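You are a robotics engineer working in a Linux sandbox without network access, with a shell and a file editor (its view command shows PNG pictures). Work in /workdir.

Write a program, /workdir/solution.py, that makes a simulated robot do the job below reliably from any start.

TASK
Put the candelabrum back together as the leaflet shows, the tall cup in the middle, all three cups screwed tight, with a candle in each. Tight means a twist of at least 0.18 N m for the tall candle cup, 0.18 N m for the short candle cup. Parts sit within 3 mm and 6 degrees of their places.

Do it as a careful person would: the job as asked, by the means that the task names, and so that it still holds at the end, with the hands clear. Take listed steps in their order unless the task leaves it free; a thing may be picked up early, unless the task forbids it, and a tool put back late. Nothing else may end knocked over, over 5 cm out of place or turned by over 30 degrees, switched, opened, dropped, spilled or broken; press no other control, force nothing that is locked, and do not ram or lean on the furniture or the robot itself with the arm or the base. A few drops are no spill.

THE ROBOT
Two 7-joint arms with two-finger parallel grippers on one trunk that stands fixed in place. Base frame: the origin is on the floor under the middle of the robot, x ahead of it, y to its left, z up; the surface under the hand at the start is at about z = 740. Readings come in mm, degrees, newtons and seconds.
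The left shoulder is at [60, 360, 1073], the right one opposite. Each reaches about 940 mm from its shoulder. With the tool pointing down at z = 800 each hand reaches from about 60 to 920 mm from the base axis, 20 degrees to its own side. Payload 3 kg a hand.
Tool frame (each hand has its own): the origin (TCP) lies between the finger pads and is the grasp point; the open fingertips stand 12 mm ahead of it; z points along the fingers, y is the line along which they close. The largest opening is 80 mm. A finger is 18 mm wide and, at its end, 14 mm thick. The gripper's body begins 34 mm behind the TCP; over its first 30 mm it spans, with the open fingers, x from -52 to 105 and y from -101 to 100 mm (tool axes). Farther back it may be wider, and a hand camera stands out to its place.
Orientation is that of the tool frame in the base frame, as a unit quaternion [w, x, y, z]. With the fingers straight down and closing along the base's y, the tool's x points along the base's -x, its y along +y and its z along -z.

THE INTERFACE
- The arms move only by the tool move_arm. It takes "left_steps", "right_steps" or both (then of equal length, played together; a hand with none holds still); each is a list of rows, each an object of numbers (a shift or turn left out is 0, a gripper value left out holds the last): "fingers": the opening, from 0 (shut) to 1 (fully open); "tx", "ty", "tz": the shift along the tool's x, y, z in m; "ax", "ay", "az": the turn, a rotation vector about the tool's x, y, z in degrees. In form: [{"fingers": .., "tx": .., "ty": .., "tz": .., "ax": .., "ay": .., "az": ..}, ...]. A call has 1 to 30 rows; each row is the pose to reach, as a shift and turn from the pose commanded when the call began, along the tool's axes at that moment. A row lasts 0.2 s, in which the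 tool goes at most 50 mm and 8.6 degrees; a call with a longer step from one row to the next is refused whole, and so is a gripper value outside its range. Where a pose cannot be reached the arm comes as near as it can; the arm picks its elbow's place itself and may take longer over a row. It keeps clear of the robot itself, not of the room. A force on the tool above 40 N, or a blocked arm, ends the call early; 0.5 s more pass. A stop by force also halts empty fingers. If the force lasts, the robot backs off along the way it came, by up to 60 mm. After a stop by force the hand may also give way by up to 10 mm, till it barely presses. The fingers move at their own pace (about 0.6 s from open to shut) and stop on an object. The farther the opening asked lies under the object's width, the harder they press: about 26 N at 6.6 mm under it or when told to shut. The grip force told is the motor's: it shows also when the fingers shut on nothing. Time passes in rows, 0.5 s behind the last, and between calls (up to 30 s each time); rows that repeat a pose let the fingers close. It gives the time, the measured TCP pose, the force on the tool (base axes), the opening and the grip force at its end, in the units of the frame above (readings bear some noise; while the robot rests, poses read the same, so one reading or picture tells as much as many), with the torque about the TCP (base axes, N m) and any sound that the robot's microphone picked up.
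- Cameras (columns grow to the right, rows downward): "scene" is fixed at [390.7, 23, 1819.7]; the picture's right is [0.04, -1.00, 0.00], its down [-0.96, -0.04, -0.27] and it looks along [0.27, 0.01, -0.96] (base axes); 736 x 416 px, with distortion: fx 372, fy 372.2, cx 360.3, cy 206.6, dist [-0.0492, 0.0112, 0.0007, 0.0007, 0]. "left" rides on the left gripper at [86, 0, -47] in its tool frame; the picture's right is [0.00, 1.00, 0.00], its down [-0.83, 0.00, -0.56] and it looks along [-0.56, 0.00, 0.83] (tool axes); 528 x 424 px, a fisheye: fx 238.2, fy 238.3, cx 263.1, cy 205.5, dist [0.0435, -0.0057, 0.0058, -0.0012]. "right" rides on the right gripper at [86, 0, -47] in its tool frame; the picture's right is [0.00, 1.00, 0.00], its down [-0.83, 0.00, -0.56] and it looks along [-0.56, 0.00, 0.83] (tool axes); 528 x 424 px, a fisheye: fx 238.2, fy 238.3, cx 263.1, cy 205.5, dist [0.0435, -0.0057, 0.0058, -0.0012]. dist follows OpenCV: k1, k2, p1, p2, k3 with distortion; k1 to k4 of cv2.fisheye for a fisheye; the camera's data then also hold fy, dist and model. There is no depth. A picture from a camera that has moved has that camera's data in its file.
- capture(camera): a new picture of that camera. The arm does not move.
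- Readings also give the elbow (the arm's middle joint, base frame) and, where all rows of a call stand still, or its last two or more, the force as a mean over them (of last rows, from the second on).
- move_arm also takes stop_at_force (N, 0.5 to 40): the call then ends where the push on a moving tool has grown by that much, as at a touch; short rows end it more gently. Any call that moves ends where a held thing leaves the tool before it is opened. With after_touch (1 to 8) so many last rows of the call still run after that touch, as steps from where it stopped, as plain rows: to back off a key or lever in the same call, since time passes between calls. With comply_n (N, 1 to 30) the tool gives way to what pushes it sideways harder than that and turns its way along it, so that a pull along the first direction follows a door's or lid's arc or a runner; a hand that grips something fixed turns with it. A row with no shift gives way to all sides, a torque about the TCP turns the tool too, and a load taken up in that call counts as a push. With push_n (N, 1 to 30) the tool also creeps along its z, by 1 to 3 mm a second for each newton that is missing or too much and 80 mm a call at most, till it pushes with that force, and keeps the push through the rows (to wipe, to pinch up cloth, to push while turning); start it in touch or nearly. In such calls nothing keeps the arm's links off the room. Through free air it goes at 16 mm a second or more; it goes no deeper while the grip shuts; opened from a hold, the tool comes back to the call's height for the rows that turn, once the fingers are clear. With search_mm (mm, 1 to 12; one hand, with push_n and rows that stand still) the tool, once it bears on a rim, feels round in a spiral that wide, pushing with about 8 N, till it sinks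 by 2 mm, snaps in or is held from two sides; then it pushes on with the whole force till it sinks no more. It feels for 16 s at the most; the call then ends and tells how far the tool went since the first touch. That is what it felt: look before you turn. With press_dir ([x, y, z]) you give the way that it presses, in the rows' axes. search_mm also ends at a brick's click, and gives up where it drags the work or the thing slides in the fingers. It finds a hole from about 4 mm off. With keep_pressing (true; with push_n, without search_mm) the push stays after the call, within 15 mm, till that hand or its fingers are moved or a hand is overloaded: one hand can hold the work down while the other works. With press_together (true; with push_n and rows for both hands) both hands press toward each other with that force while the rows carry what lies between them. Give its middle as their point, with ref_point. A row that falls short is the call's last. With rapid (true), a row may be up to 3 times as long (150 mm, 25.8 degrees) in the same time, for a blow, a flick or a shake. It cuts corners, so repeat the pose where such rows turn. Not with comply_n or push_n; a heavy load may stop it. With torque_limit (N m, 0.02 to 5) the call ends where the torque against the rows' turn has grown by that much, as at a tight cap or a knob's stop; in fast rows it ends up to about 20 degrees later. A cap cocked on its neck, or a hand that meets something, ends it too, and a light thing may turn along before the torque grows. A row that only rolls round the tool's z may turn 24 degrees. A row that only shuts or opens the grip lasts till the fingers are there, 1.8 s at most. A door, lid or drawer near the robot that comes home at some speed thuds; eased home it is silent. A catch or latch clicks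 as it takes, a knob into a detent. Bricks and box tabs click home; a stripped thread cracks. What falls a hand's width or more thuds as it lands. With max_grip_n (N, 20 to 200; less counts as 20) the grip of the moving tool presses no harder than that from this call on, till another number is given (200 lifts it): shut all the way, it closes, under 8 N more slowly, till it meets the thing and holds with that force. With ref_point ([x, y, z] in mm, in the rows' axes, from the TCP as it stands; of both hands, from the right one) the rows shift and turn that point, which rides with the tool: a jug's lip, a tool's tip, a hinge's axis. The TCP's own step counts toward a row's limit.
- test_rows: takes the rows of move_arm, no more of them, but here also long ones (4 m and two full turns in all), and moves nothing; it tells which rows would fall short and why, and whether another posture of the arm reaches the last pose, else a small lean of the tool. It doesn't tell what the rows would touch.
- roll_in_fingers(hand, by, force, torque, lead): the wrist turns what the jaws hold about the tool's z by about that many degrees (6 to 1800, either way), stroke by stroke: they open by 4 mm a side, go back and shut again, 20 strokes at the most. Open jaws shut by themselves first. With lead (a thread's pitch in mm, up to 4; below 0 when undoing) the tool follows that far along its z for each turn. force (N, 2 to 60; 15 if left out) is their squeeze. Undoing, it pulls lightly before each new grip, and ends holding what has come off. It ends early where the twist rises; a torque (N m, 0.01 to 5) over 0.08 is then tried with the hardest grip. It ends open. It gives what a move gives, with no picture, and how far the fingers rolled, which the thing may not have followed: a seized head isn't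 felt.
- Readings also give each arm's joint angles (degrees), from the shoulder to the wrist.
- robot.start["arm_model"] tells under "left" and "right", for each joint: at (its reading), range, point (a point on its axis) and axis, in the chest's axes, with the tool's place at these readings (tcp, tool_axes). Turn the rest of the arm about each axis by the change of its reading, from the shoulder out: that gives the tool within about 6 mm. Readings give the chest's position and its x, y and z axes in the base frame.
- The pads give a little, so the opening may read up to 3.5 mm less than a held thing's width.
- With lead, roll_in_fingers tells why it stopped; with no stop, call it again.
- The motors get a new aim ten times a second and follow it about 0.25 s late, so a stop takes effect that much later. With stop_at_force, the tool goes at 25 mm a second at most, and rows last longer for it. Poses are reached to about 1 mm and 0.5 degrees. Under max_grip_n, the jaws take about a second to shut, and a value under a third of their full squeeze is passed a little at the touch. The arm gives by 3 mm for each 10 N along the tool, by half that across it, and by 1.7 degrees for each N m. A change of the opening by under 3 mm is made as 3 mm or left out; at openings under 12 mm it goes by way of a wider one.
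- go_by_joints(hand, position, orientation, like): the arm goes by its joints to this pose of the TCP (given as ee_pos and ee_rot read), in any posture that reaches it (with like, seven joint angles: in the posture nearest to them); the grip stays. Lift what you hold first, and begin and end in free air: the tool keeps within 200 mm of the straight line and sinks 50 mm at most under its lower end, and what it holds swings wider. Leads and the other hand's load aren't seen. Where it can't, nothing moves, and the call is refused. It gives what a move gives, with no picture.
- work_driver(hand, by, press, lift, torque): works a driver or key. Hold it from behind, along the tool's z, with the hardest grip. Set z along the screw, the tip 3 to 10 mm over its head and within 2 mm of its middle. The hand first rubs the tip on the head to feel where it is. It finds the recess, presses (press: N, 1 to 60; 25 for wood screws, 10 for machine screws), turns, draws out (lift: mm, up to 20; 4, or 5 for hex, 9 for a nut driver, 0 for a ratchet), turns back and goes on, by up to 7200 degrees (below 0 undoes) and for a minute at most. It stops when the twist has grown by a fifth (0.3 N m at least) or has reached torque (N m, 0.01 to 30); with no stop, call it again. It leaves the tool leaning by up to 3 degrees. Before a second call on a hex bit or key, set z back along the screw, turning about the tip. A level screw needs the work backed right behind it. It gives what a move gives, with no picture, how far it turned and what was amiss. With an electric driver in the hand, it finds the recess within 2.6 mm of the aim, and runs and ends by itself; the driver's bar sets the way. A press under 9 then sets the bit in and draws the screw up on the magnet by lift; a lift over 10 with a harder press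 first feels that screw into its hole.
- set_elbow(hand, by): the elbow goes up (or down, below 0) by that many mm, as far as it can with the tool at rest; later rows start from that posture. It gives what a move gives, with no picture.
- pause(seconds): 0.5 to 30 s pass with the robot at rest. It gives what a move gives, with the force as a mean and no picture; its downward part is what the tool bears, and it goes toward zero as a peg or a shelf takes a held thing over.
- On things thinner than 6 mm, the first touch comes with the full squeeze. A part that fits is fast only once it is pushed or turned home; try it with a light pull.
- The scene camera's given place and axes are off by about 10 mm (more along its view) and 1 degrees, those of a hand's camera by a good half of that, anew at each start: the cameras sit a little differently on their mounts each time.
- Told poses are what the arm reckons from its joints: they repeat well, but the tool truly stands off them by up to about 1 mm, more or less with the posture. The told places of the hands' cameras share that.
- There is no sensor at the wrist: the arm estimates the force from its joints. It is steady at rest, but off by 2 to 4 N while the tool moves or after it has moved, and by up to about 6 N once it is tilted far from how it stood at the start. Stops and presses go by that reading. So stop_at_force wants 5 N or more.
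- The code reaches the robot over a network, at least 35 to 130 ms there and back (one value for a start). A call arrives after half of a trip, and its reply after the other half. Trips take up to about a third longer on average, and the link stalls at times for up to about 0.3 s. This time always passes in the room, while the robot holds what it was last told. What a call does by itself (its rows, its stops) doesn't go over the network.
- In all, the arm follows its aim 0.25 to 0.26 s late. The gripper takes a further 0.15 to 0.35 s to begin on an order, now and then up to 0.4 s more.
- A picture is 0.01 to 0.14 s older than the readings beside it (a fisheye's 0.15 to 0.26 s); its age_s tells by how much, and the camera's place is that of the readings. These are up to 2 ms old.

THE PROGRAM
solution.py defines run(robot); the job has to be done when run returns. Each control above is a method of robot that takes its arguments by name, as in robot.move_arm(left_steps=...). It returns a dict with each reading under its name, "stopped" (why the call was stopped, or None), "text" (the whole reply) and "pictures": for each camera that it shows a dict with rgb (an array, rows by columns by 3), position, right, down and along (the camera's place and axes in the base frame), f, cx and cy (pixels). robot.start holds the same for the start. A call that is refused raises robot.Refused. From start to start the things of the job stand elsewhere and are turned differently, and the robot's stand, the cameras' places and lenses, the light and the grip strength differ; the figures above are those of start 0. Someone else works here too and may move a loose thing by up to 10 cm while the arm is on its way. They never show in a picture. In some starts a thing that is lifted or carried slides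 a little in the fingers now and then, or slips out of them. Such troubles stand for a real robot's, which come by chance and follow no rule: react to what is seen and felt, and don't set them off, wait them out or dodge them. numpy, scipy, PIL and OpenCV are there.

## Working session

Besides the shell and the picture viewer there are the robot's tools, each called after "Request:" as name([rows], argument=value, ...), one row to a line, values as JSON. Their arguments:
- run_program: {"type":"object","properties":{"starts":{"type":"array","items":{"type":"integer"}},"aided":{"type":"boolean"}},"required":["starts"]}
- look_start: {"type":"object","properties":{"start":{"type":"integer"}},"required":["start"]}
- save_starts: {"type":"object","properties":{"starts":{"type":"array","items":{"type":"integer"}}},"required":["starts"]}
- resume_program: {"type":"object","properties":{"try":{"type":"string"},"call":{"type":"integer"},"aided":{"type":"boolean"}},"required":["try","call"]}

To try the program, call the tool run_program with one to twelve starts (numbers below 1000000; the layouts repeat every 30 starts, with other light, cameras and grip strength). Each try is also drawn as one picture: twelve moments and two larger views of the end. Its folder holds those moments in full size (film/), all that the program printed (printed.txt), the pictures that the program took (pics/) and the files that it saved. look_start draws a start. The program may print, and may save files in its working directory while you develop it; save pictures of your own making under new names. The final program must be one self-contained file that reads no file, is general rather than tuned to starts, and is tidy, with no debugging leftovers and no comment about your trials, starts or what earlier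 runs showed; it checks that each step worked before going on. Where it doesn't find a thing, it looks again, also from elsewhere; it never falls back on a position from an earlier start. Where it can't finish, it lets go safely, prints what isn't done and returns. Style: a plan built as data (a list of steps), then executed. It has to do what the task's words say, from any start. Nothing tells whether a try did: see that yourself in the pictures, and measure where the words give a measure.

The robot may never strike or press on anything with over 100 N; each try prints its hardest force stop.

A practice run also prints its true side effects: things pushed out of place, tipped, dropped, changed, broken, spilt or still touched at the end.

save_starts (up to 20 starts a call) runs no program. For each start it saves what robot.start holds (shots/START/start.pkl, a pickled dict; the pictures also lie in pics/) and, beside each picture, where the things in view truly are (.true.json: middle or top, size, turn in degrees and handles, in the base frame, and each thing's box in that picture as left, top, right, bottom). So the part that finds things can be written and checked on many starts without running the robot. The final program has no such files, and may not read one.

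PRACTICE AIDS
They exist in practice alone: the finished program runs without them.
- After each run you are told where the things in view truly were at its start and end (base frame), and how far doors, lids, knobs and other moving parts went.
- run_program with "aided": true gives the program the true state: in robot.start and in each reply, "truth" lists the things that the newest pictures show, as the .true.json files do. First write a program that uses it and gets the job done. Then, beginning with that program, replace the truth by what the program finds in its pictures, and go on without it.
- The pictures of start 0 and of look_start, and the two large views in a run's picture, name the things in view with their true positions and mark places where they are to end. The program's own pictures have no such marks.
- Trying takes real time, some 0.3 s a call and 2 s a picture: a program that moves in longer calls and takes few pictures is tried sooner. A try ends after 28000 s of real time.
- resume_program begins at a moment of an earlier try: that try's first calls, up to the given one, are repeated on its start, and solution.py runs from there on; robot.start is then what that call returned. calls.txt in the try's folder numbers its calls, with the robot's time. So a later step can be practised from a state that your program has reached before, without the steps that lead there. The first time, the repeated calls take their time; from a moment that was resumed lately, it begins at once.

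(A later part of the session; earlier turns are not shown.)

```bash
cd /workdir && cat src/g_bench.py src/h_lookout.py
```

```text
# ---------------------------------------------------------------- getting about

PARKED = {"left": np.array([370.0, 400.0, 1100.0, 0.0, 0.0]),
          "right": np.array([380.0, -480.0, 1100.0, 0.0, 0.0])}
YAWS = np.arange(-270, 271, 15)
HALF_TURNS = np.arange(-360, 361, 180)


def grasp_pose(part, yaw, pitch):
    pose = np.array([0.0, 0.0, 0.0, yaw, pitch])
    axes = tool_axes(pose)
    pose[:3] = part.at((0, 0, part.kind.grip)) - (5 if part.rot[2, 2] > 0.9 else 6.5) * axes[:, 2]
    pose[2] = max(pose[2], part.span[0] + 1.5 - 12 * axes[2, 2] + 9 * abs(axes[2, 0]))
    return pose


def grasp_poses(part, pitch):
    if part.kind is ARM:
        yaws = yaw_of(part.rot[:, 0]) + np.add.outer(HALF_TURNS, (0, -12, 12, -24, 24)).ravel()
    else:
        yaws = YAWS if part.rot[2, 2] > 0.9 else yaw_of(part.rot[:, 2]) + HALF_TURNS
    return np.array([grasp_pose(part, yaw, pitch) for yaw in yaws])


def hover_over(part):
    """How far over the grasp the fingers are clear of the part, and the camera has it in view."""
    return max(40.0, part.span[1] + 25 - part.at((0, 0, part.kind.grip))[2])


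def upright_pitch(hold):
    """The pitch at which the held part stands upright."""
    return float(np.degrees(np.arctan2(-hold.rot[0, 2], -hold.rot[2, 2])))


def held_at(hold, foot, yaw):
    """The pose that brings the held part, upright, with its foot to this point."""
    pose = np.array([0.0, 0.0, 0.0, yaw, upright_pitch(hold)])
    pose[:3] = foot - tool_axes(pose) @ hold.pos
    return pose


class Bench:
    """What is known of the table, and how the hands get about over it."""

    def __init__(self, robot):
        reading = dict(robot.start)
        self.left, self.right = self.hands = [Hand(robot, reading, name) for name in HANDS]
        self.parts = []
        self.room = None

    def other(self, hand):
        return self.right if hand is self.left else self.left

    def standing(self, but=None):
        """All parts that no hand holds."""
        return [part for part in self.parts if part.state != "held" and part is not but]

    def clearance(self, hand, poses, opening, parts, hold=None, target=None):
        """The room left around the hand, its load and its arm at each pose; -100 if out of reach.

        The target is a part that only the fingers may touch.
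        """
        angles, reached = hand.arm.solve(poses)
        gaps = np.full(len(poses), -100.0)
        if not reached.any():
            return gaps
        poses, links = poses[reached], hand.arm.link_balls(angles[reached])
        tips = finger_balls(opening)
        if hold is not None:
            points = hold.at(hold.kind.points[::5])
            tips = np.vstack([tips, np.c_[points, np.full(len(points), 3.0)]])
        balls = np.vstack([tips, PALM_BALLS])
        middles = poses[:, None, :3] + balls[:, :3] @ tool_axes(poses).transpose(0, 2, 1)
        middles = np.concatenate([middles, links[..., :3]], 1)
        distance = distance_to([c for part in parts for c in columns(part)], middles)
        if self.room:
            distance = np.minimum(distance, self.room.distance(middles))
        body = distance[:, len(tips):]
        np.minimum(body, middles[:, len(tips):, 2] - TABLE, out=body)
        idle = self.other(hand)
        parked = PARKED[idle.name]
        for *middle, radius in [(*raised(parked, 70)[:3], 125),
                                *idle.arm.link_balls(idle.arm.solve(parked[None])[0])[0]]:
            np.minimum(body, np.linalg.norm(middles[:, len(tips):] - middle, axis=2) - radius, out=body)
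        if target is not None:
            palm = slice(len(tips), len(balls))
            to_target = cKDTree(target.at(target.kind.points)).query(middles[:, palm])[0]
            distance[:, palm][to_target < balls[palm, 3] - 2] = 0.0
        gaps[reached] = (distance - np.r_[balls[:, 3], links[0, :, 3]]).min(1)
        return gaps

    def easiest(self, hand, poses, lift, opening, parts, **others):
        """Of these poses, one that has room on the way down to it and needs little turning.

        Returns it with the least clearance on that way, or (None, 0).
        """
        if not len(poses):
            return None, 0.0
        ways = np.vstack([raised(poses, lift * share) for share in (0.0, 0.4, 1.0)])
        gaps = self.clearance(hand, ways, opening, parts, **others).reshape(3, -1).min(0)
        turning = (np.abs(poses[:, 3] - hand.pose[3])
                   + 0.5 * np.abs(poses[:, 3] - yaw_of(poses[0, :3] - hand.arm.shoulder)))
        best = np.where(gaps > 1, np.minimum(gaps, 18) - turning / 22, -np.inf).argmax()
        return (poses[best], gaps[best]) if gaps[best] > 1 else (None, 0.0)

    def routes(self, hand, start, goal):
        """Ways from start to goal: up, across and down, some with a halt to turn the wrist."""
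        if apart(start, goal) < 25:
            yield [goal]
        shoulder = hand.arm.shoulder
        in_front = shoulder + 480 * heading(20 * hand.arm.inward)
        lowest = TABLE + 100 + (hand.hold.at(hand.hold.kind.points)[:, 2].max() if hand.held else 0)
        for height in np.arange(max(start[2], goal[2], lowest), 1135, 30):
            ends = [hand.arm.within_reach(raised(pose, height - pose[2])) for pose in (start, goal)]
            yield [*ends, goal]
            for halt in ((start + goal) / 2, in_front):
                halts = [hand.arm.within_reach(np.r_[
                    halt[:2], height, end[3] + yaw_of(halt[:3] - shoulder) - yaw_of(end[:3] - shoulder), end[4]])
                    for end in ends]
                yield [ends[0], *halts, ends[1], goal]

    def find_route(self, hand, goal, opening):
        start, parts = hand.pose, self.standing()
        at_ends = self.clearance(hand, np.array([start, goal]), opening, parts, hand.hold)
        best, best_score = None, -np.inf
        for route in self.routes(hand, start, goal):
            poses = between([start, *route])
            if 25 - 0.25 * len(poses) < best_score:
                continue
            gaps = self.clearance(hand, poses, opening, parts, hand.hold)
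            off = [np.linalg.norm((poses - end) * (1, 1, 0, 1.5, 1.5), axis=1) for end in (start, goal)]
            if at_ends[0] == -100:
                gaps[(gaps == -100) & (np.linalg.norm(poses - start, axis=1) < 60)] = 25
            excused = np.max([(25 - max(gap, 0)) * ramp(d, 70, 10) for gap, d in zip(at_ends, off)], 0)
            score = min(25, (gaps + excused.clip(0)).min()) - 0.25 * len(poses)
            if gaps.min() >= max(min(0, *at_ends) - 1, -20) and score > best_score:
                best, best_score = route, score
        return best

    def travel(self, hand, goal, opening=None):
        """Goes to the goal by a free route, the other hand parked."""
        idle = self.other(hand)
        if goal is not PARKED[hand.name] and apart(idle.pos, PARKED[idle.name]) > 30:
            self.travel(idle, PARKED[idle.name])
        width = max(hand.opening, opening or 0)
        route = self.find_route(hand, goal, width)
        if route is None:
            raise NoWay(f"there is no free way for the {hand.name} hand")
        options = dict(pace=34.0 if hand.held else 42.0, opening=opening)
        ahead, angles = [], hand.angles
        for start, corner in zip([hand.pose, *route], route):
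            poses = between([start, corner])
            gaps = self.clearance(hand, poses, width, self.standing(), hand.hold)
            for pose, usual, gap in zip(poses, hand.arm.solve(poses)[0], gaps):
                angles = hand.arm.follow(angles, pose)
                if gap > 15 and hand.arm.has_drifted(angles, usual):
                    hand.go(*ahead, pose, **options)
                    hand.take_posture(usual)
                    ahead, angles = [], usual
            ahead.append(corner)
        hand.go(*ahead, **options)


# ---------------------------------------------------------------- keeping track of the parts

OUTLOOKS = {                    # (x, y, yaw, pitch) from which the cameras cover the table
    "right": ((430, -150, 0, -20), (520, -130, 80, -15), (720, -170, 80, -10), (700, -130, 0, -10),
              (620, -90, -70, -15)),
    "left": ((440, 360, 0, -20), (500, 300, -85, -15), (720, 320, -85, -10), (720, 380, 0, -10),
             (740, 300, 80, -10), (520, 270, 80, -15), (660, 170, 0, -10))}
OUTLOOK_HEIGHT = 1030.0


def outlooks(hand, height=OUTLOOK_HEIGHT, aside=0.0):
    return [hand.arm.within_reach(np.array([x, y + aside * hand.arm.inward, height, yaw, pitch], float))
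            for x, y, yaw, pitch in OUTLOOKS[hand.name]]


def gap_between(a, b):
    """How far two parts are apart as seen from above."""
    a, b = columns(a)[:, None], columns(b)[None]
    return (np.linalg.norm(a[..., :2] - b[..., :2], axis=2) - a[..., 2] - b[..., 2]).min()


class Lookout(Bench):
    """Finds the parts, and notices when they are moved."""

    def __init__(self, robot):
        super().__init__(robot)
        self.parts = [replace(resting(kind, (-500, 0), tilt=kind.tilts[0]), state="lost")
                      for kind, count in INVENTORY.items() for _ in range(count)]
        self.base = self.parts[0]
        self.rod = Part(ROD, self.base.pos, state="fitted")
        self.parts.append(self.rod)
        self.seats = {self.rod: (MIDDLE, 0.0)}      # each fitted part's post and height
        self.swing = 0.0                            # the direction of the cross arm
        self.oddities = []                          # places of patches that have been looked into

    def which(self, *states):
        return [part for part in self.parts if part.state in states]

    def post(self, side):
        """The point of the table under the rod, or under one of the cross arm's studs."""
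        return self.base.pos + side * STUD_OUT * heading(self.swing)

    def seated(self, kind, side, height):
        return Part(kind, self.post(side) + height * UP, turn(self.swing * UP), "fitted")

    def arrange(self):
        """Moves the fitted parts along with the base and the cross arm."""
        for part, seat in self.seats.items():
            placed = self.seated(part.kind, *seat)
            part.pos, part.rot, part.state = placed.pos, placed.rot, "fitted"

    def put(self, part, seen):
        part.moves += part.state == "lost" or apart(part.middle, seen.middle) > 6
        part.pos, part.rot, part.state, part.tumbled = seen.pos, seen.rot, "loose", False
        self.arrange()

    def hiding(self, view, part):
        """A mask of where other parts cover this one, or blend in with it."""
        camera = view.pose()[0]
        far = np.linalg.norm(part.middle - camera)
        return view.cover([other for other in self.which("loose", "fitted") if other is not part and (
            other.kind.stuff == part.kind.stuff or np.linalg.norm(other.middle - camera) < far)], 1)

    def refit(self, part, views, freedoms=None, reaches=(5, 3, 2)):
        return fit(part, views, freedoms, reaches, {view: self.hiding(view, part) for view in views})

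    def survey(self):
        """Looks the table over, calibrates the cameras, finds the parts and maps the room."""
        views = []
        for hand in (self.right, self.left):
            own = []
            for pose in outlooks(hand):
                self.travel(hand, pose)
                own.append(hand.look())
            hand.eye.tint = np.median([view.table_tint() for view in own], 0)
            calibrate_roughly(hand.eye, own)
            views += own
        self.identify(views)
        for part in self.which("loose"):
            for view in seeing(views, part):
                note_sighting(view, part, self.hiding(view, part))
        for hand in self.hands:
            calibrate(hand.eye)
        for part in self.which("loose"):
            self.put(part, self.refit(part, seeing(views, part))[0])
        self.identify(views)
        self.room = Room(views, self.which("loose", "fitted"))
        if self.which("lost"):
            self.find_lost(self.left)
            self.room = Room(views, self.parts)

    def identify(self, views):
        """Looks for the lost parts in these views: first for the large ones, then for the small."""
        for large in (True, False):
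            lost = [part for part in self.which("lost") if (part.kind in (BASE, ARM)) == large]
            known = self.which("loose") if self.base.state == "lost" else self.which("loose", "fitted")
            found = [entry for kind in dict.fromkeys(part.kind for part in lost) for entry in candidates(
                kind, {tilt for part in lost if part.kind is kind for tilt in part.tilts}, views, known)]
            for support, seen in sorted(found, key=lambda entry: -entry[0]):
                wanted = [part for part in lost if part.kind is seen.kind and part.state == "lost"]
                if (wanted and support > (0.25 if seen.kind is BASE else 0.42)
                        and all(gap_between(seen, other) > -8 for other in self.which("loose"))):
                    self.put(min(wanted, key=lambda part: apart(part.middle, seen.middle)), seen)

    def strays(self, view):
        """(stuff, place) for the patches on the bare table that no known part explains."""
        for stuff in ("brass", "ruby", "wax", "marble"):
            known = [part for part in self.which("loose", "fitted")]
            for middle, area, _ in blobs(view, stuff, known):
                place = view.on_level(middle, TABLE + 15)
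                size = np.sqrt(area) / view.scale(place)
                if (size > (45 if stuff == "marble" else 14) and apart(place, view.pose()[0]) < 280
                        and self.room.lookup(self.room.edge, place) > 20
                        and distance_to(np.vstack([columns(part) for part in known]), place) > 8
                        and all(apart(place, other) > 25 for other in self.oddities)):
                    self.oddities.append(place)
                    yield stuff, place

    def look(self, hand):
        """Takes a picture and holds the loose parts against it; none may have been moved."""
        view, unseen = hand.look(), []
        before = {part: part.moves for part in self.which("loose")}
        for part in before:
            hidden, own = self.hiding(view, part), view.cover([part]) > 0
            shown = view.shows(part.at(part.kind.points)).mean() > 0.5 if part is self.base else seeing([view], part)
            if not shown or apart(part.middle, view.pose()[0]) > 330 or hidden[own].mean() > 0.5:
                unseen.append(part)
                continue
            seen, support = fit(part, [view], reaches=(5, 3, 2), hidden={view: hidden})
            if support < (0.15 if part is self.base else 0.25):
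                part.state = "lost"
            elif apart(seen.middle, part.middle) > 2.5:
                self.put(part, seen)
        self.identify([view])
        for stuff, place in list(self.strays(view)):
            for part in unseen:
                if part.kind.stuff == stuff and apart(part.middle, place) < 130 + part.kind.radius:
                    part.state = "lost"
        for part, moves in before.items():
            if part.state == "lost" or part.moves != moves:
                raise Upset(f"the {part.kind.name} isn't where it was")
        return view

    def find_lost(self, hand):
        """Looks from one place after another till all parts are found, with this hand first."""
        if not self.which("lost"):
            return
        last = self.which("lost")[0].middle
        height = max(OUTLOOK_HEIGHT - 40, 45 + max(part.span[1] for part in self.standing()))
        height += 55 if hand.held else 0
        places = [(hand, hand.arm.within_reach(np.r_[last[:2] - 30 * heading(yaw)[:2], height, yaw, -10]))
                  for yaw in yaw_of(last - hand.arm.shoulder) + hand.arm.inward * np.array([0, 90])
                  if last[0] > 0]
        for aside in (0.0, 70.0):
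            for looker in sorted(self.hands, key=lambda each: apart(each.arm.shoulder, last)):
                poses = outlooks(looker, max(height, OUTLOOK_HEIGHT), aside)
                places += [(looker, pose) for pose in sorted(poses, key=lambda pose: apart(pose, last))]
        views = []
        for looker, pose in places:
            try:
                self.travel(looker, pose)
            except NoWay:
                continue
            views.append(looker.look())
            self.identify(views[-6:])
            if not self.which("lost"):
                return
            for part in self.which("lost"):
                part.tumbled |= len(views) >= 2
        raise Failed("can't find the " + " and the ".join(part.kind.name for part in self.which("lost")))

    def topmost(self, side):
        """What the next part goes onto at this post: the bare end of the rod or stud, or a cup."""
        stack = [part for part, (post, _) in self.seats.items() if post == side and part is not self.rod]
        if stack and stack[-1].kind in CUPS:
            return stack[-1]
        radius, top = (ROD if side == MIDDLE else STUD).profile[-1]
        top += 0.0 if side == MIDDLE else self.cross_arm().pos[2] - TABLE
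        end = Kind("end of the post", "steel", ((radius, top - 14), (radius, top - 1), (radius - 1, top)))
        return self.seated(end, side, 0.0)

    def cross_arm(self):
        return next(part for part in self.parts if part.kind is ARM)

    def aim(self, view, side):
        """Where the top of this post is, by this picture."""
        sideways = shifts((1, 0, 0), (0, 1, 0), doubt=1.0)
        if side != MIDDLE:
            arm = self.cross_arm()
            seen, support = self.refit(arm, [view], sideways + turns(UP), (10, 5, 3, 2))
            if support < 0.3:
                seen, support = max((self.refit(replace(arm, rot=turn(by * UP) @ arm.rot), [view],
                                                sideways + turns(UP), (12, 6, 3, 2))
                                     for by in range(-90, 90, 10)), key=lambda entry: entry[1])
            if support < 0.3:
                raise Upset("the cross arm isn't to be seen")
            turned = wrap(yaw_of(seen.rot[:, 0]) - self.swing)
            self.swing += turned
            self.arrange()
            if abs(turned) > 7:
                raise Upset("the cross arm has been turned")
        top = self.topmost(side)
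        seen, _ = fit(top, [view], sideways, (4, 2, 2))
        if side == MIDDLE:
            self.put(self.base, replace(self.base, pos=self.base.pos + seen.pos - top.pos))
        return seen.at((0, 0, seen.kind.height))

    def check_hold(self, hand, view):
        """Follows the held part if it has slid in the fingers."""
        bare, part = View(hand.eye, view.lens, view.tool_pos, view.tool_rot, view.opening), hand.carried()
        freedoms = shifts(UP, doubt=3.0) + shifts(hand.rot[:, 0], doubt=0.3) + turns(hand.rot[:, 1], doubt=2.0)
        seen, support = fit(part, [bare], freedoms, (14, 7, 3, 2))
        if support > 0.4 and np.abs(seen.at(part.kind.points) - part.at(part.kind.points)).max() > 2.0:
            hand.hold = replace(seen, pos=(seen.pos - hand.pos) @ hand.rot, rot=hand.rot.T @ seen.rot)

    def is_seated(self, part, view):
        """Whether the picture shows a fitted part at its place."""
        seen, support = self.refit(part, [view], shifts(UP, doubt=5.0))
        return support > 0.25 and abs(seen.pos[2] - part.pos[2]) < 4.0
```

```bash
cd /workdir && cat src/i_worker.py src/j_plan.py
```

```text
# ---------------------------------------------------------------- handling the parts

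PITCHES = (0, 12, -12, 24, -24, -35, -47)       # of grasps on parts that stand
TIPPING_PITCHES = (24, -48, 20, 29, -44, -53)   # and on parts that lie
HOVER = 40.0                    # how far over a post a part waits while the camera takes aim
WORKING_REACH = 765.0           # the farthest from a shoulder that the rod can be worked on
TIGHT = 0.3                     # N m


class Worker(Lookout):
    """Picks the parts up, puts them down or onto the candelabrum, and screws the cups tight."""

    def __init__(self, robot):
        super().__init__(robot)
        self.wanted = None          # the part for which others are being moved aside

    def main_hand(self):
        return min(self.hands, key=lambda hand: apart(hand.arm.shoulder, self.base.pos))

    def grasps(self, part, obstacles=None):
        """(hand, pose) for the grasps from which the part can be stood up, the best first."""
        obstacles = [other for other in (self.standing() if obstacles is None else obstacles) if other is not part]
        tight = []
        for pitch in PITCHES if part.rot[2, 2] > 0.9 else TIPPING_PITCHES:
            poses = np.array([pose for pose in grasp_poses(part, pitch)
                              if abs(upright_pitch(hold_of(part, pose))) < 72])
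            for hand in (self.main_hand(), self.other(self.main_hand())):
                pose, gap = self.easiest(hand, poses, hover_over(part), part.kind.width + SPARE,
                                         obstacles, target=part)
                if gap > 5:
                    yield hand, pose
                elif gap:
                    tight.append((hand, pose))
        yield from tight

    def pick(self, hand, part, grasp):
        """Takes hold of the part; the camera checks its place twice on the way down."""
        kind, opening = part.kind, part.kind.width + SPARE
        hover = raised(grasp, hover_over(part))
        high = hand.arm.within_reach(raised(hover, max(0.0, TABLE + 215 - hover[2])))
        stops = [high, hover] if self.clearance(hand, high[None], opening, self.standing())[0] > 5 else [hover]
        for pose in stops:
            self.travel(hand, pose, opening)
            view = self.look(hand)
            note_sighting(view, part, self.hiding(view, part))
        calibrate(hand.eye)
        seen, support = self.refit(part, [view])
        if support < (0.2 if part is self.base else 0.4):
            part.state = "lost"
            raise Upset(f"the {kind.name} doesn't look as expected")
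        self.put(part, seen)
        if part is self.base:
            self.aim(view, MIDDLE)
        grasp = min(grasp_poses(part, grasp[4]), key=lambda pose: abs(pose[3] - grasp[3]))
        hand.go(raised(grasp, hover_over(part) - 15), pace=20.0)
        if hand.lower(grasp, 10, pace=12.0) > 3:
            raise Upset(f"the fingers met something beside the {kind.name}")
        hold = hold_of(part, hand.pose)
        hand.grip(0)
        if abs(hand.opening - kind.width) > 3:
            hand.grip(max(opening, hand.opening + SPARE))
            part.state = "lost"
            raise Upset(f"the fingers didn't shut on the {kind.name}")
        hand.held, hand.hold, part.state = part, hold, "held"

    def free_spots(self, hand, part):
        """Places on the bare table, clear of the other parts and the candelabrum, the handiest first."""
        spots = np.mgrid[380:840:20, -280:500:20, TABLE:TABLE + 1].reshape(3, -1).T
        size = np.linalg.norm(part.kind.points[:, :2], axis=1).max()
        gaps = np.minimum(distance_to([c for other in self.standing(part) for c in columns(other)], spots),
                          self.room.lookup(self.room.edge, spots)) - size
        to_rod, to_giver, to_taker = (np.linalg.norm((spots - point)[:, :2], axis=1) for point in (
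            self.base.pos, hand.arm.shoulder, self.main_hand().arm.shoulder))
        cost = (np.abs(to_giver - 480).clip(120) + np.abs(to_taker - 520).clip(150) + 0.2 * to_rod
                - 2 * gaps.clip(0, 70))
        cost[(gaps < 18) | (to_rod < 170 + size)] = np.inf
        if self.wanted not in (None, part):
            cost[np.linalg.norm((spots - self.wanted.middle)[:, :2], axis=1) < 170 + size] = np.inf
        for _ in range(30):
            if np.isfinite(cost.min()):
                spot = spots[cost.argmin()]
                cost[np.linalg.norm(spots - spot, axis=1) < 45] = np.inf
                yield spot

    def resting_pose(self, hand, part, hold):
        """A pose that stands the part where the main hand can take it from straight above, now or later."""
        others, opening = self.standing(part), part.kind.width + SPARE
        later = others + [self.seated(FINISHED, MIDDLE, 0.0)]
        for spot in self.free_spots(hand, part):
            pose, gap = self.easiest(hand, np.array([held_at(hold, spot, yaw) for yaw in YAWS]), 30.0,
                                     opening, others, hold=hold)
            if gap > 3:
                there = resting(part.kind, spot, yaw_of(tool_axes(pose) @ hold.rot[:, 0]))
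                if self.easiest(self.main_hand(), grasp_poses(there, 0), hover_over(there), opening, later)[1] > 6:
                    return pose
        return None

    def put_down(self, hand):
        """Stands the held part on a free spot."""
        pose = self.resting_pose(hand, hand.held, hand.hold)
        if pose is None:
            raise Upset(f"there is no free spot for the {hand.held.kind.name}")
        spot = pose[:3] + tool_axes(pose) @ hand.hold.pos
        self.travel(hand, raised(pose, 30))
        self.check_hold(hand, self.look(hand))
        pose = held_at(hand.hold, spot, pose[3])
        hand.go(raised(pose, 9), pace=15.0)
        for _ in range(3):
            if hand.lower(raised(pose, -2.5), 5, pace=3.0) < 5.5:
                break
        part = hand.release()
        self.put(part, resting(part.kind, part.middle, yaw_of(part.rot[:, 0])))
        hand.go(raised(hand.pose, hover_over(part)), pace=20.0)

    def carry_base(self, hand, goal):
        """Carries the held base to the goal, no higher than the parts on the way ask for."""
        way = [resting(BASE, spot) for spot in np.linspace(self.base.pos, goal, 10)]
        lift = 11 + max([TABLE] + [part.span[1] + 6 for part in self.which("loose")
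                                   if any(gap_between(part, passing) < 5 for passing in way)]) - TABLE
        start = hand.pose
        end = start + np.r_[(goal - self.base.pos)[:2], 0, 0, 0]
        hand.go(raised(start, lift), raised(end, lift), raised(end, 11), pace=10.0)
        hand.go(end, pace=2.5)
        self.put(self.base, resting(BASE, hand.release().pos))
        hand.go(raised(hand.pose, HOVER), pace=20.0)

    def approach(self, hand, hold, step, obstacles=None):
        """The pose that holds the part right on top of its post, if the hand has room to put it on."""
        if abs(upright_pitch(hold)) > 30:
            return None
        obstacles = [part for part in obstacles or self.standing()
                     if part.kind is ARM or apart(part.pos, self.post(step.post)) > 5]
        depth = min(step.entry - step.seat - 4, 22.0)
        foot = self.post(step.post) + (step.entry - depth) * UP
        yaws = self.swing + np.arange(-360, 361, 15)
        if step.kind is ARM:
            yaws = self.swing + HALF_TURNS - yaw_of(tool_axes(held_at(hold, foot, 0.0)) @ hold.rot[:, 0])
        pose, _ = self.easiest(hand, np.array([held_at(hold, foot, yaw) for yaw in yaws]), depth + HOVER,
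                               step.kind.width + SPARE, obstacles)
        return None if pose is None else raised(pose, depth)

    def mount(self, hand, step, entry):
        """Takes aim, threads the held part onto its post and lets go of it."""
        part = hand.held
        self.travel(hand, raised(entry, HOVER))
        view = self.look(hand)
        self.check_hold(hand, view)
        entry = held_at(hand.hold, self.aim(view, step.post), entry[3])
        try:
            self.thread(hand, step, entry)
            hand.release()
        except Dropped:
            hand.grip(step.kind.width + SPARE)
        self.seats[part] = step.post, step.seat
        self.arrange()
        hand.go(raised(entry, 15) if step.kind is CANDLE else raised(entry, HOVER), pace=25.0)
        if not self.is_seated(part, self.look(hand)):
            del self.seats[part]
            part.state = "lost"
            raise Upset(f"the {step.kind.name} isn't at its place")

    def thread(self, hand, step, entry):
        """Lowers the part to its seat, or till the rod nears the palm; feels for the hole where it catches."""
        depths = np.arange(step.entry - step.seat + 1.0, 0.0, -1.0)
        gaps = self.clearance(hand, np.array([raised(entry, -depth) for depth in depths]), 80.0, [self.rod])
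        goal = raised(entry, -depths[(gaps > -2).argmax()])
        hand.go(raised(entry, 6), pace=20.0)
        for _ in range(4):
            if hand.lower(goal, 6) < 3.5:
                return
            before = hand.pos[2]
            hand.rows([{}] * 3, push_n=6, search_mm=3, press_dir=(-UP @ hand.rot).tolist())
            if hand.pos[2] < goal[2] + 3.5:
                return
            if hand.pos[2] > before - 1.5:
                break
            goal[:2] = hand.pos[:2]
        raise Upset(f"the {step.kind.name} doesn't go onto its post")

    def tighten(self, step):
        """Takes the cup on this post from straight above and screws it down till the twist is reached."""
        cup, opening = self.topmost(step.post), step.kind.width + SPARE
        for hand in sorted(self.hands, key=lambda each: apart(each.pos, cup.pos)):
            grasp, _ = self.easiest(hand, grasp_poses(cup, 0), HOVER, opening, self.standing(cup))
            if grasp is not None:
                break
        else:
            raise Failed(f"no hand reaches the {step.kind.name}")
        self.travel(hand, raised(grasp, HOVER), opening)
        grasp[:2] = self.aim(self.look(hand), step.post)[:2]
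        hand.go(raised(grasp, 20), pace=20.0)
        if hand.lower(grasp, 10, pace=12.0) > 3:
            raise Upset(f"the fingers met something beside the {step.kind.name}")
        for _ in range(3):
            stop = hand.call("roll_in_fingers", hand=hand.name, by=1440, force=15, torque=TIGHT, lead=1.25)
            if stop:
                break
        hand.go(raised(hand.pose, HOVER), pace=25.0)
        if "torque asked" not in (stop or ""):
            raise Upset(f"the {step.kind.name} didn't come tight")
        self.seats[cup] = step.post, step.seat
        self.arrange()
        if not self.is_seated(cup, self.look(hand)):
            raise Upset(f"the {step.kind.name} isn't screwed right down")


# ---------------------------------------------------------------- the plan

@dataclass(eq=False)
class Step:
    action: str                 # put or tighten
    kind: Kind
    post: int
    seat: float                 # the height of the part's foot over the table afterwards
    entry: float = 179.0        # the height of what it goes onto or into

    def __str__(self):
        return f"{self.action} the {self.kind.name} ({'middle' if self.post == MIDDLE else 'side'})"


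PLAN = [
    Step("put", BELL, MIDDLE, 35.0),
    Step("put", STEM, MIDDLE, 55.0),
    Step("put", BALL, MIDDLE, 95.0),
    Step("put", COLLAR, MIDDLE, 123.0),
    Step("put", ARM, MIDDLE, 133.0),
    Step("put", SPOOL, MIDDLE, 145.0),
    Step("put", PAN, MIDDLE, 163.0),
    Step("put", TALL_CUP, MIDDLE, 171.0),
    Step("tighten", TALL_CUP, MIDDLE, 166.5),
    Step("put", PAN, ONE_SIDE, 145.0, 160.0),
    Step("put", PAN, OTHER_SIDE, 145.0, 160.0),
    Step("put", SHORT_CUP, OTHER_SIDE, 152.5, 160.0),
    Step("tighten", SHORT_CUP, OTHER_SIDE, 148.5),
    Step("put", SHORT_CUP, ONE_SIDE, 152.5, 160.0),
    Step("tighten", SHORT_CUP, ONE_SIDE, 148.5),
    Step("put", CANDLE, ONE_SIDE, 167.5, 184.5),
    Step("put", CANDLE, OTHER_SIDE, 167.5, 184.5),
    Step("put", CANDLE, MIDDLE, 194.5, 211.5),
]
TRIES = 14                      # for each step; handing a part on or moving one aside counts, too


class Job(Worker):
    """Works the plan off."""

    def __init__(self, robot):
        super().__init__(robot)
        self.to_do = list(PLAN)

    def work(self):
        self.persist(self.survey)
        while self.to_do:
            self.persist(lambda: self.advance(self.to_do[0]))
            self.to_do.pop(0)

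    def persist(self, task):
        """Repeats the task till it's through; it returns False while it isn't."""
        for _ in range(TRIES):
            try:
                if task() is not False:
                    return
            except Upset as upset:
                print(f"Trying again: {upset}.")
                self.back_off()
        raise Failed("it went wrong too often")

    def busy_hand(self):
        return max(self.hands, key=lambda hand: (bool(hand.held), apart(hand.pos, PARKED[hand.name])))

    def back_off(self):
        hand = self.busy_hand()
        if hand.pos[2] < TABLE + 260:
            with suppress(Upset):
                hand.go(hand.arm.within_reach(raised(hand.pose, 55)), pace=20.0)

    def advance(self, step):
        """Does the step, or the next thing that it needs; tells whether it's done."""
        self.find_lost(self.busy_hand())
        hand = self.busy_hand()
        if not hand.held:
            if self.cross_arm().state != "fitted" and self.make_room(step):
                return False
            if step.action == "tighten":
                self.tighten(step)
                return True
            hand = self.fetch(step)
        entry = self.approach(hand, hand.hold, step) if hand.held.kind is step.kind else None
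        if entry is None:
            self.put_down(hand)
            return False
        self.mount(hand, step, entry)
        return True

    def fetch(self, step):
        """Picks up a part for the step: if it can, so that it can go straight to its post."""
        parts = sorted((part for part in self.which("loose") if part.kind is step.kind),
                       key=lambda part: apart(part.pos, self.base.pos))
        self.wanted = None
        for part in parts:
            for hand, grasp in self.grasps(part):
                if self.approach(hand, hold_of(part, grasp), step) is not None and self.gets_to(hand, part, grasp):
                    self.pick(hand, part, grasp)
                    return hand
        return self.pick_to_move(min(parts, key=lambda part: not any(self.grasps(part))))

    def gets_to(self, hand, part, grasp):
        return self.find_route(hand, raised(grasp, hover_over(part)), part.kind.width + SPARE) is not None

    def pick_to_move(self, part, waiting=()):
        """Picks up the part to put it elsewhere, or else a neighbour that keeps the fingers from it."""
        for hand, grasp in self.grasps(part):
            if self.gets_to(hand, part, grasp) and self.resting_pose(hand, part, hold_of(part, grasp)) is not None:
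                self.pick(hand, part, grasp)
                return hand
        neighbours = sorted((other for other in self.which("loose") if other not in (self.base, part, *waiting)),
                            key=lambda other: gap_between(other, part))
        for count, neighbour in enumerate(neighbours[:8] if len(waiting) < 2 else (), 1):
            if any(self.grasps(part, [other for other in self.standing() if other not in neighbours[:count]])):
                self.wanted = part
                return self.pick_to_move(neighbour, (*waiting, part))
        raise Failed(f"no hand can get at the {part.kind.name}")

    def make_room(self, step):
        """Moves the base if it stands badly, or a part that the cross arm would shut in; tells if it did."""
        self.wanted = None
        if not self.suits(self.base.pos):
            self.move_base()
            return True
        shut_in = self.choose_swing() if step.kind is ARM else None
        if shut_in:
            self.put_down(self.pick_to_move(shut_in[0]))
        return bool(shut_in)

    def swings(self):
        """Tries directions for the cross arm; for each that suits all steps, yields the finished stack."""
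        hand = self.main_hand()
        across = yaw_of(self.base.pos - hand.arm.shoulder) + 90 * hand.arm.inward
        for by in (0, 15, -15, 30, -30, 45, -45, 60, -60, 75, -75, 90):
            self.swing, built = across + by, self.which("fitted")
            for step in (step for step in self.to_do if step.action == "put"):
                model = resting(step.kind, (0, 0))
                holds = [hold_of(model, grasp_pose(model, 0, pitch))
                         for pitch in ((0, 12) if step.kind is CANDLE else (0,))]
                if all(self.approach(hand, hold, step, built) is None for hold in holds):
                    break
                built.append(self.seated(step.kind, step.post, step.seat))
            else:
                yield built

    def choose_swing(self):
        """Sets the direction of the cross arm that shuts in the fewest parts, and returns these."""
        near = [part for part in self.which("loose")
                if part.kind not in (BASE, ARM) and apart(part.pos, self.base.pos) < 330]
        options = []
        for built in self.swings():
            options.append(([part for part in near if not any(self.grasps(part, [self.base, *built[:-1]]))], self.swing))
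            if not options[-1][0]:
                break
        shut_in, self.swing = min(options, key=lambda option: len(option[0]))
        return shut_in

    def suits(self, spot):
        """Whether all can be put together with the base at this spot."""
        home = self.base.pos
        self.base.pos = spot
        self.arrange()
        site = [self.base, *self.which("fitted")]
        suits = (apart(spot, self.main_hand().arm.shoulder) < WORKING_REACH
                 and all(any(self.grasps(part, site)) for part in self.which("loose") if part is not self.base
                         and apart(part.pos, spot) < 330 and gap_between(part, self.base) > 0)
                 and any(self.swings()))
        self.base.pos = home
        self.arrange()
        return suits

    def move_base(self):
        """Carries the base to the nearest spot that suits, or first takes a part away from there."""
        others = [part for part in self.which("loose") if part is not self.base]
        spots = self.base.pos + np.mgrid[-240:241:15, -240:241:15, 0:1].reshape(3, -1).T
        spots = spots[(self.room.lookup(self.room.edge, spots) > 85)
                      & (np.linalg.norm((spots - self.main_hand().arm.shoulder)[:, :2], axis=1) < WORKING_REACH - 8)]
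        in_the_way = np.array([distance_to(columns(part), spots) < 88 for part in others])
        cost = np.linalg.norm(spots - self.base.pos, axis=1) + 90 * in_the_way.sum(0)
        for _ in range(30):
            best = cost.argmin()
            if self.suits(spots[best] + 0.0):
                break
            cost[np.linalg.norm(spots - spots[best], axis=1) < 25] = np.inf
        else:
            raise Failed("there is no place to work on the base")
        if in_the_way[:, best].any():
            self.wanted = resting(BASE, spots[best])
            self.put_down(self.pick_to_move(others[in_the_way[:, best].argmax()]))
            return
        for hand, grasp in self.grasps(self.base):
            ends = np.array([raised(grasp + np.r_[by[:2], 0, 0, 0], lift) for lift in (0, 85)
                             for by in (np.zeros(3), spots[best] - self.base.pos)])
            if self.clearance(hand, ends, BASE.width + SPARE, others).min() > 1:
                self.pick(hand, self.base, grasp)
                self.carry_base(hand, spots[best])
                return
        raise Failed("the base is out of reach")

    def stand_back(self):
        """Puts down what a hand still holds, and takes both hands away."""
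        for hand in sorted(self.hands, key=lambda each: each is not self.busy_hand()):
            for _ in range(3):
                try:
                    if hand.held:
                        self.put_down(hand)
                    self.travel(hand, PARKED[hand.name])
                    break
                except Upset:
                    self.back_off()


def run(robot):
    job = Job(robot)
    try:
        job.work()
        print("The candelabrum is put together.")
    except Failed as failure:
        print(f"Gave up: {failure}. Not done: " + "; ".join(map(str, job.to_do)) + ".")
    job.stand_back()
```

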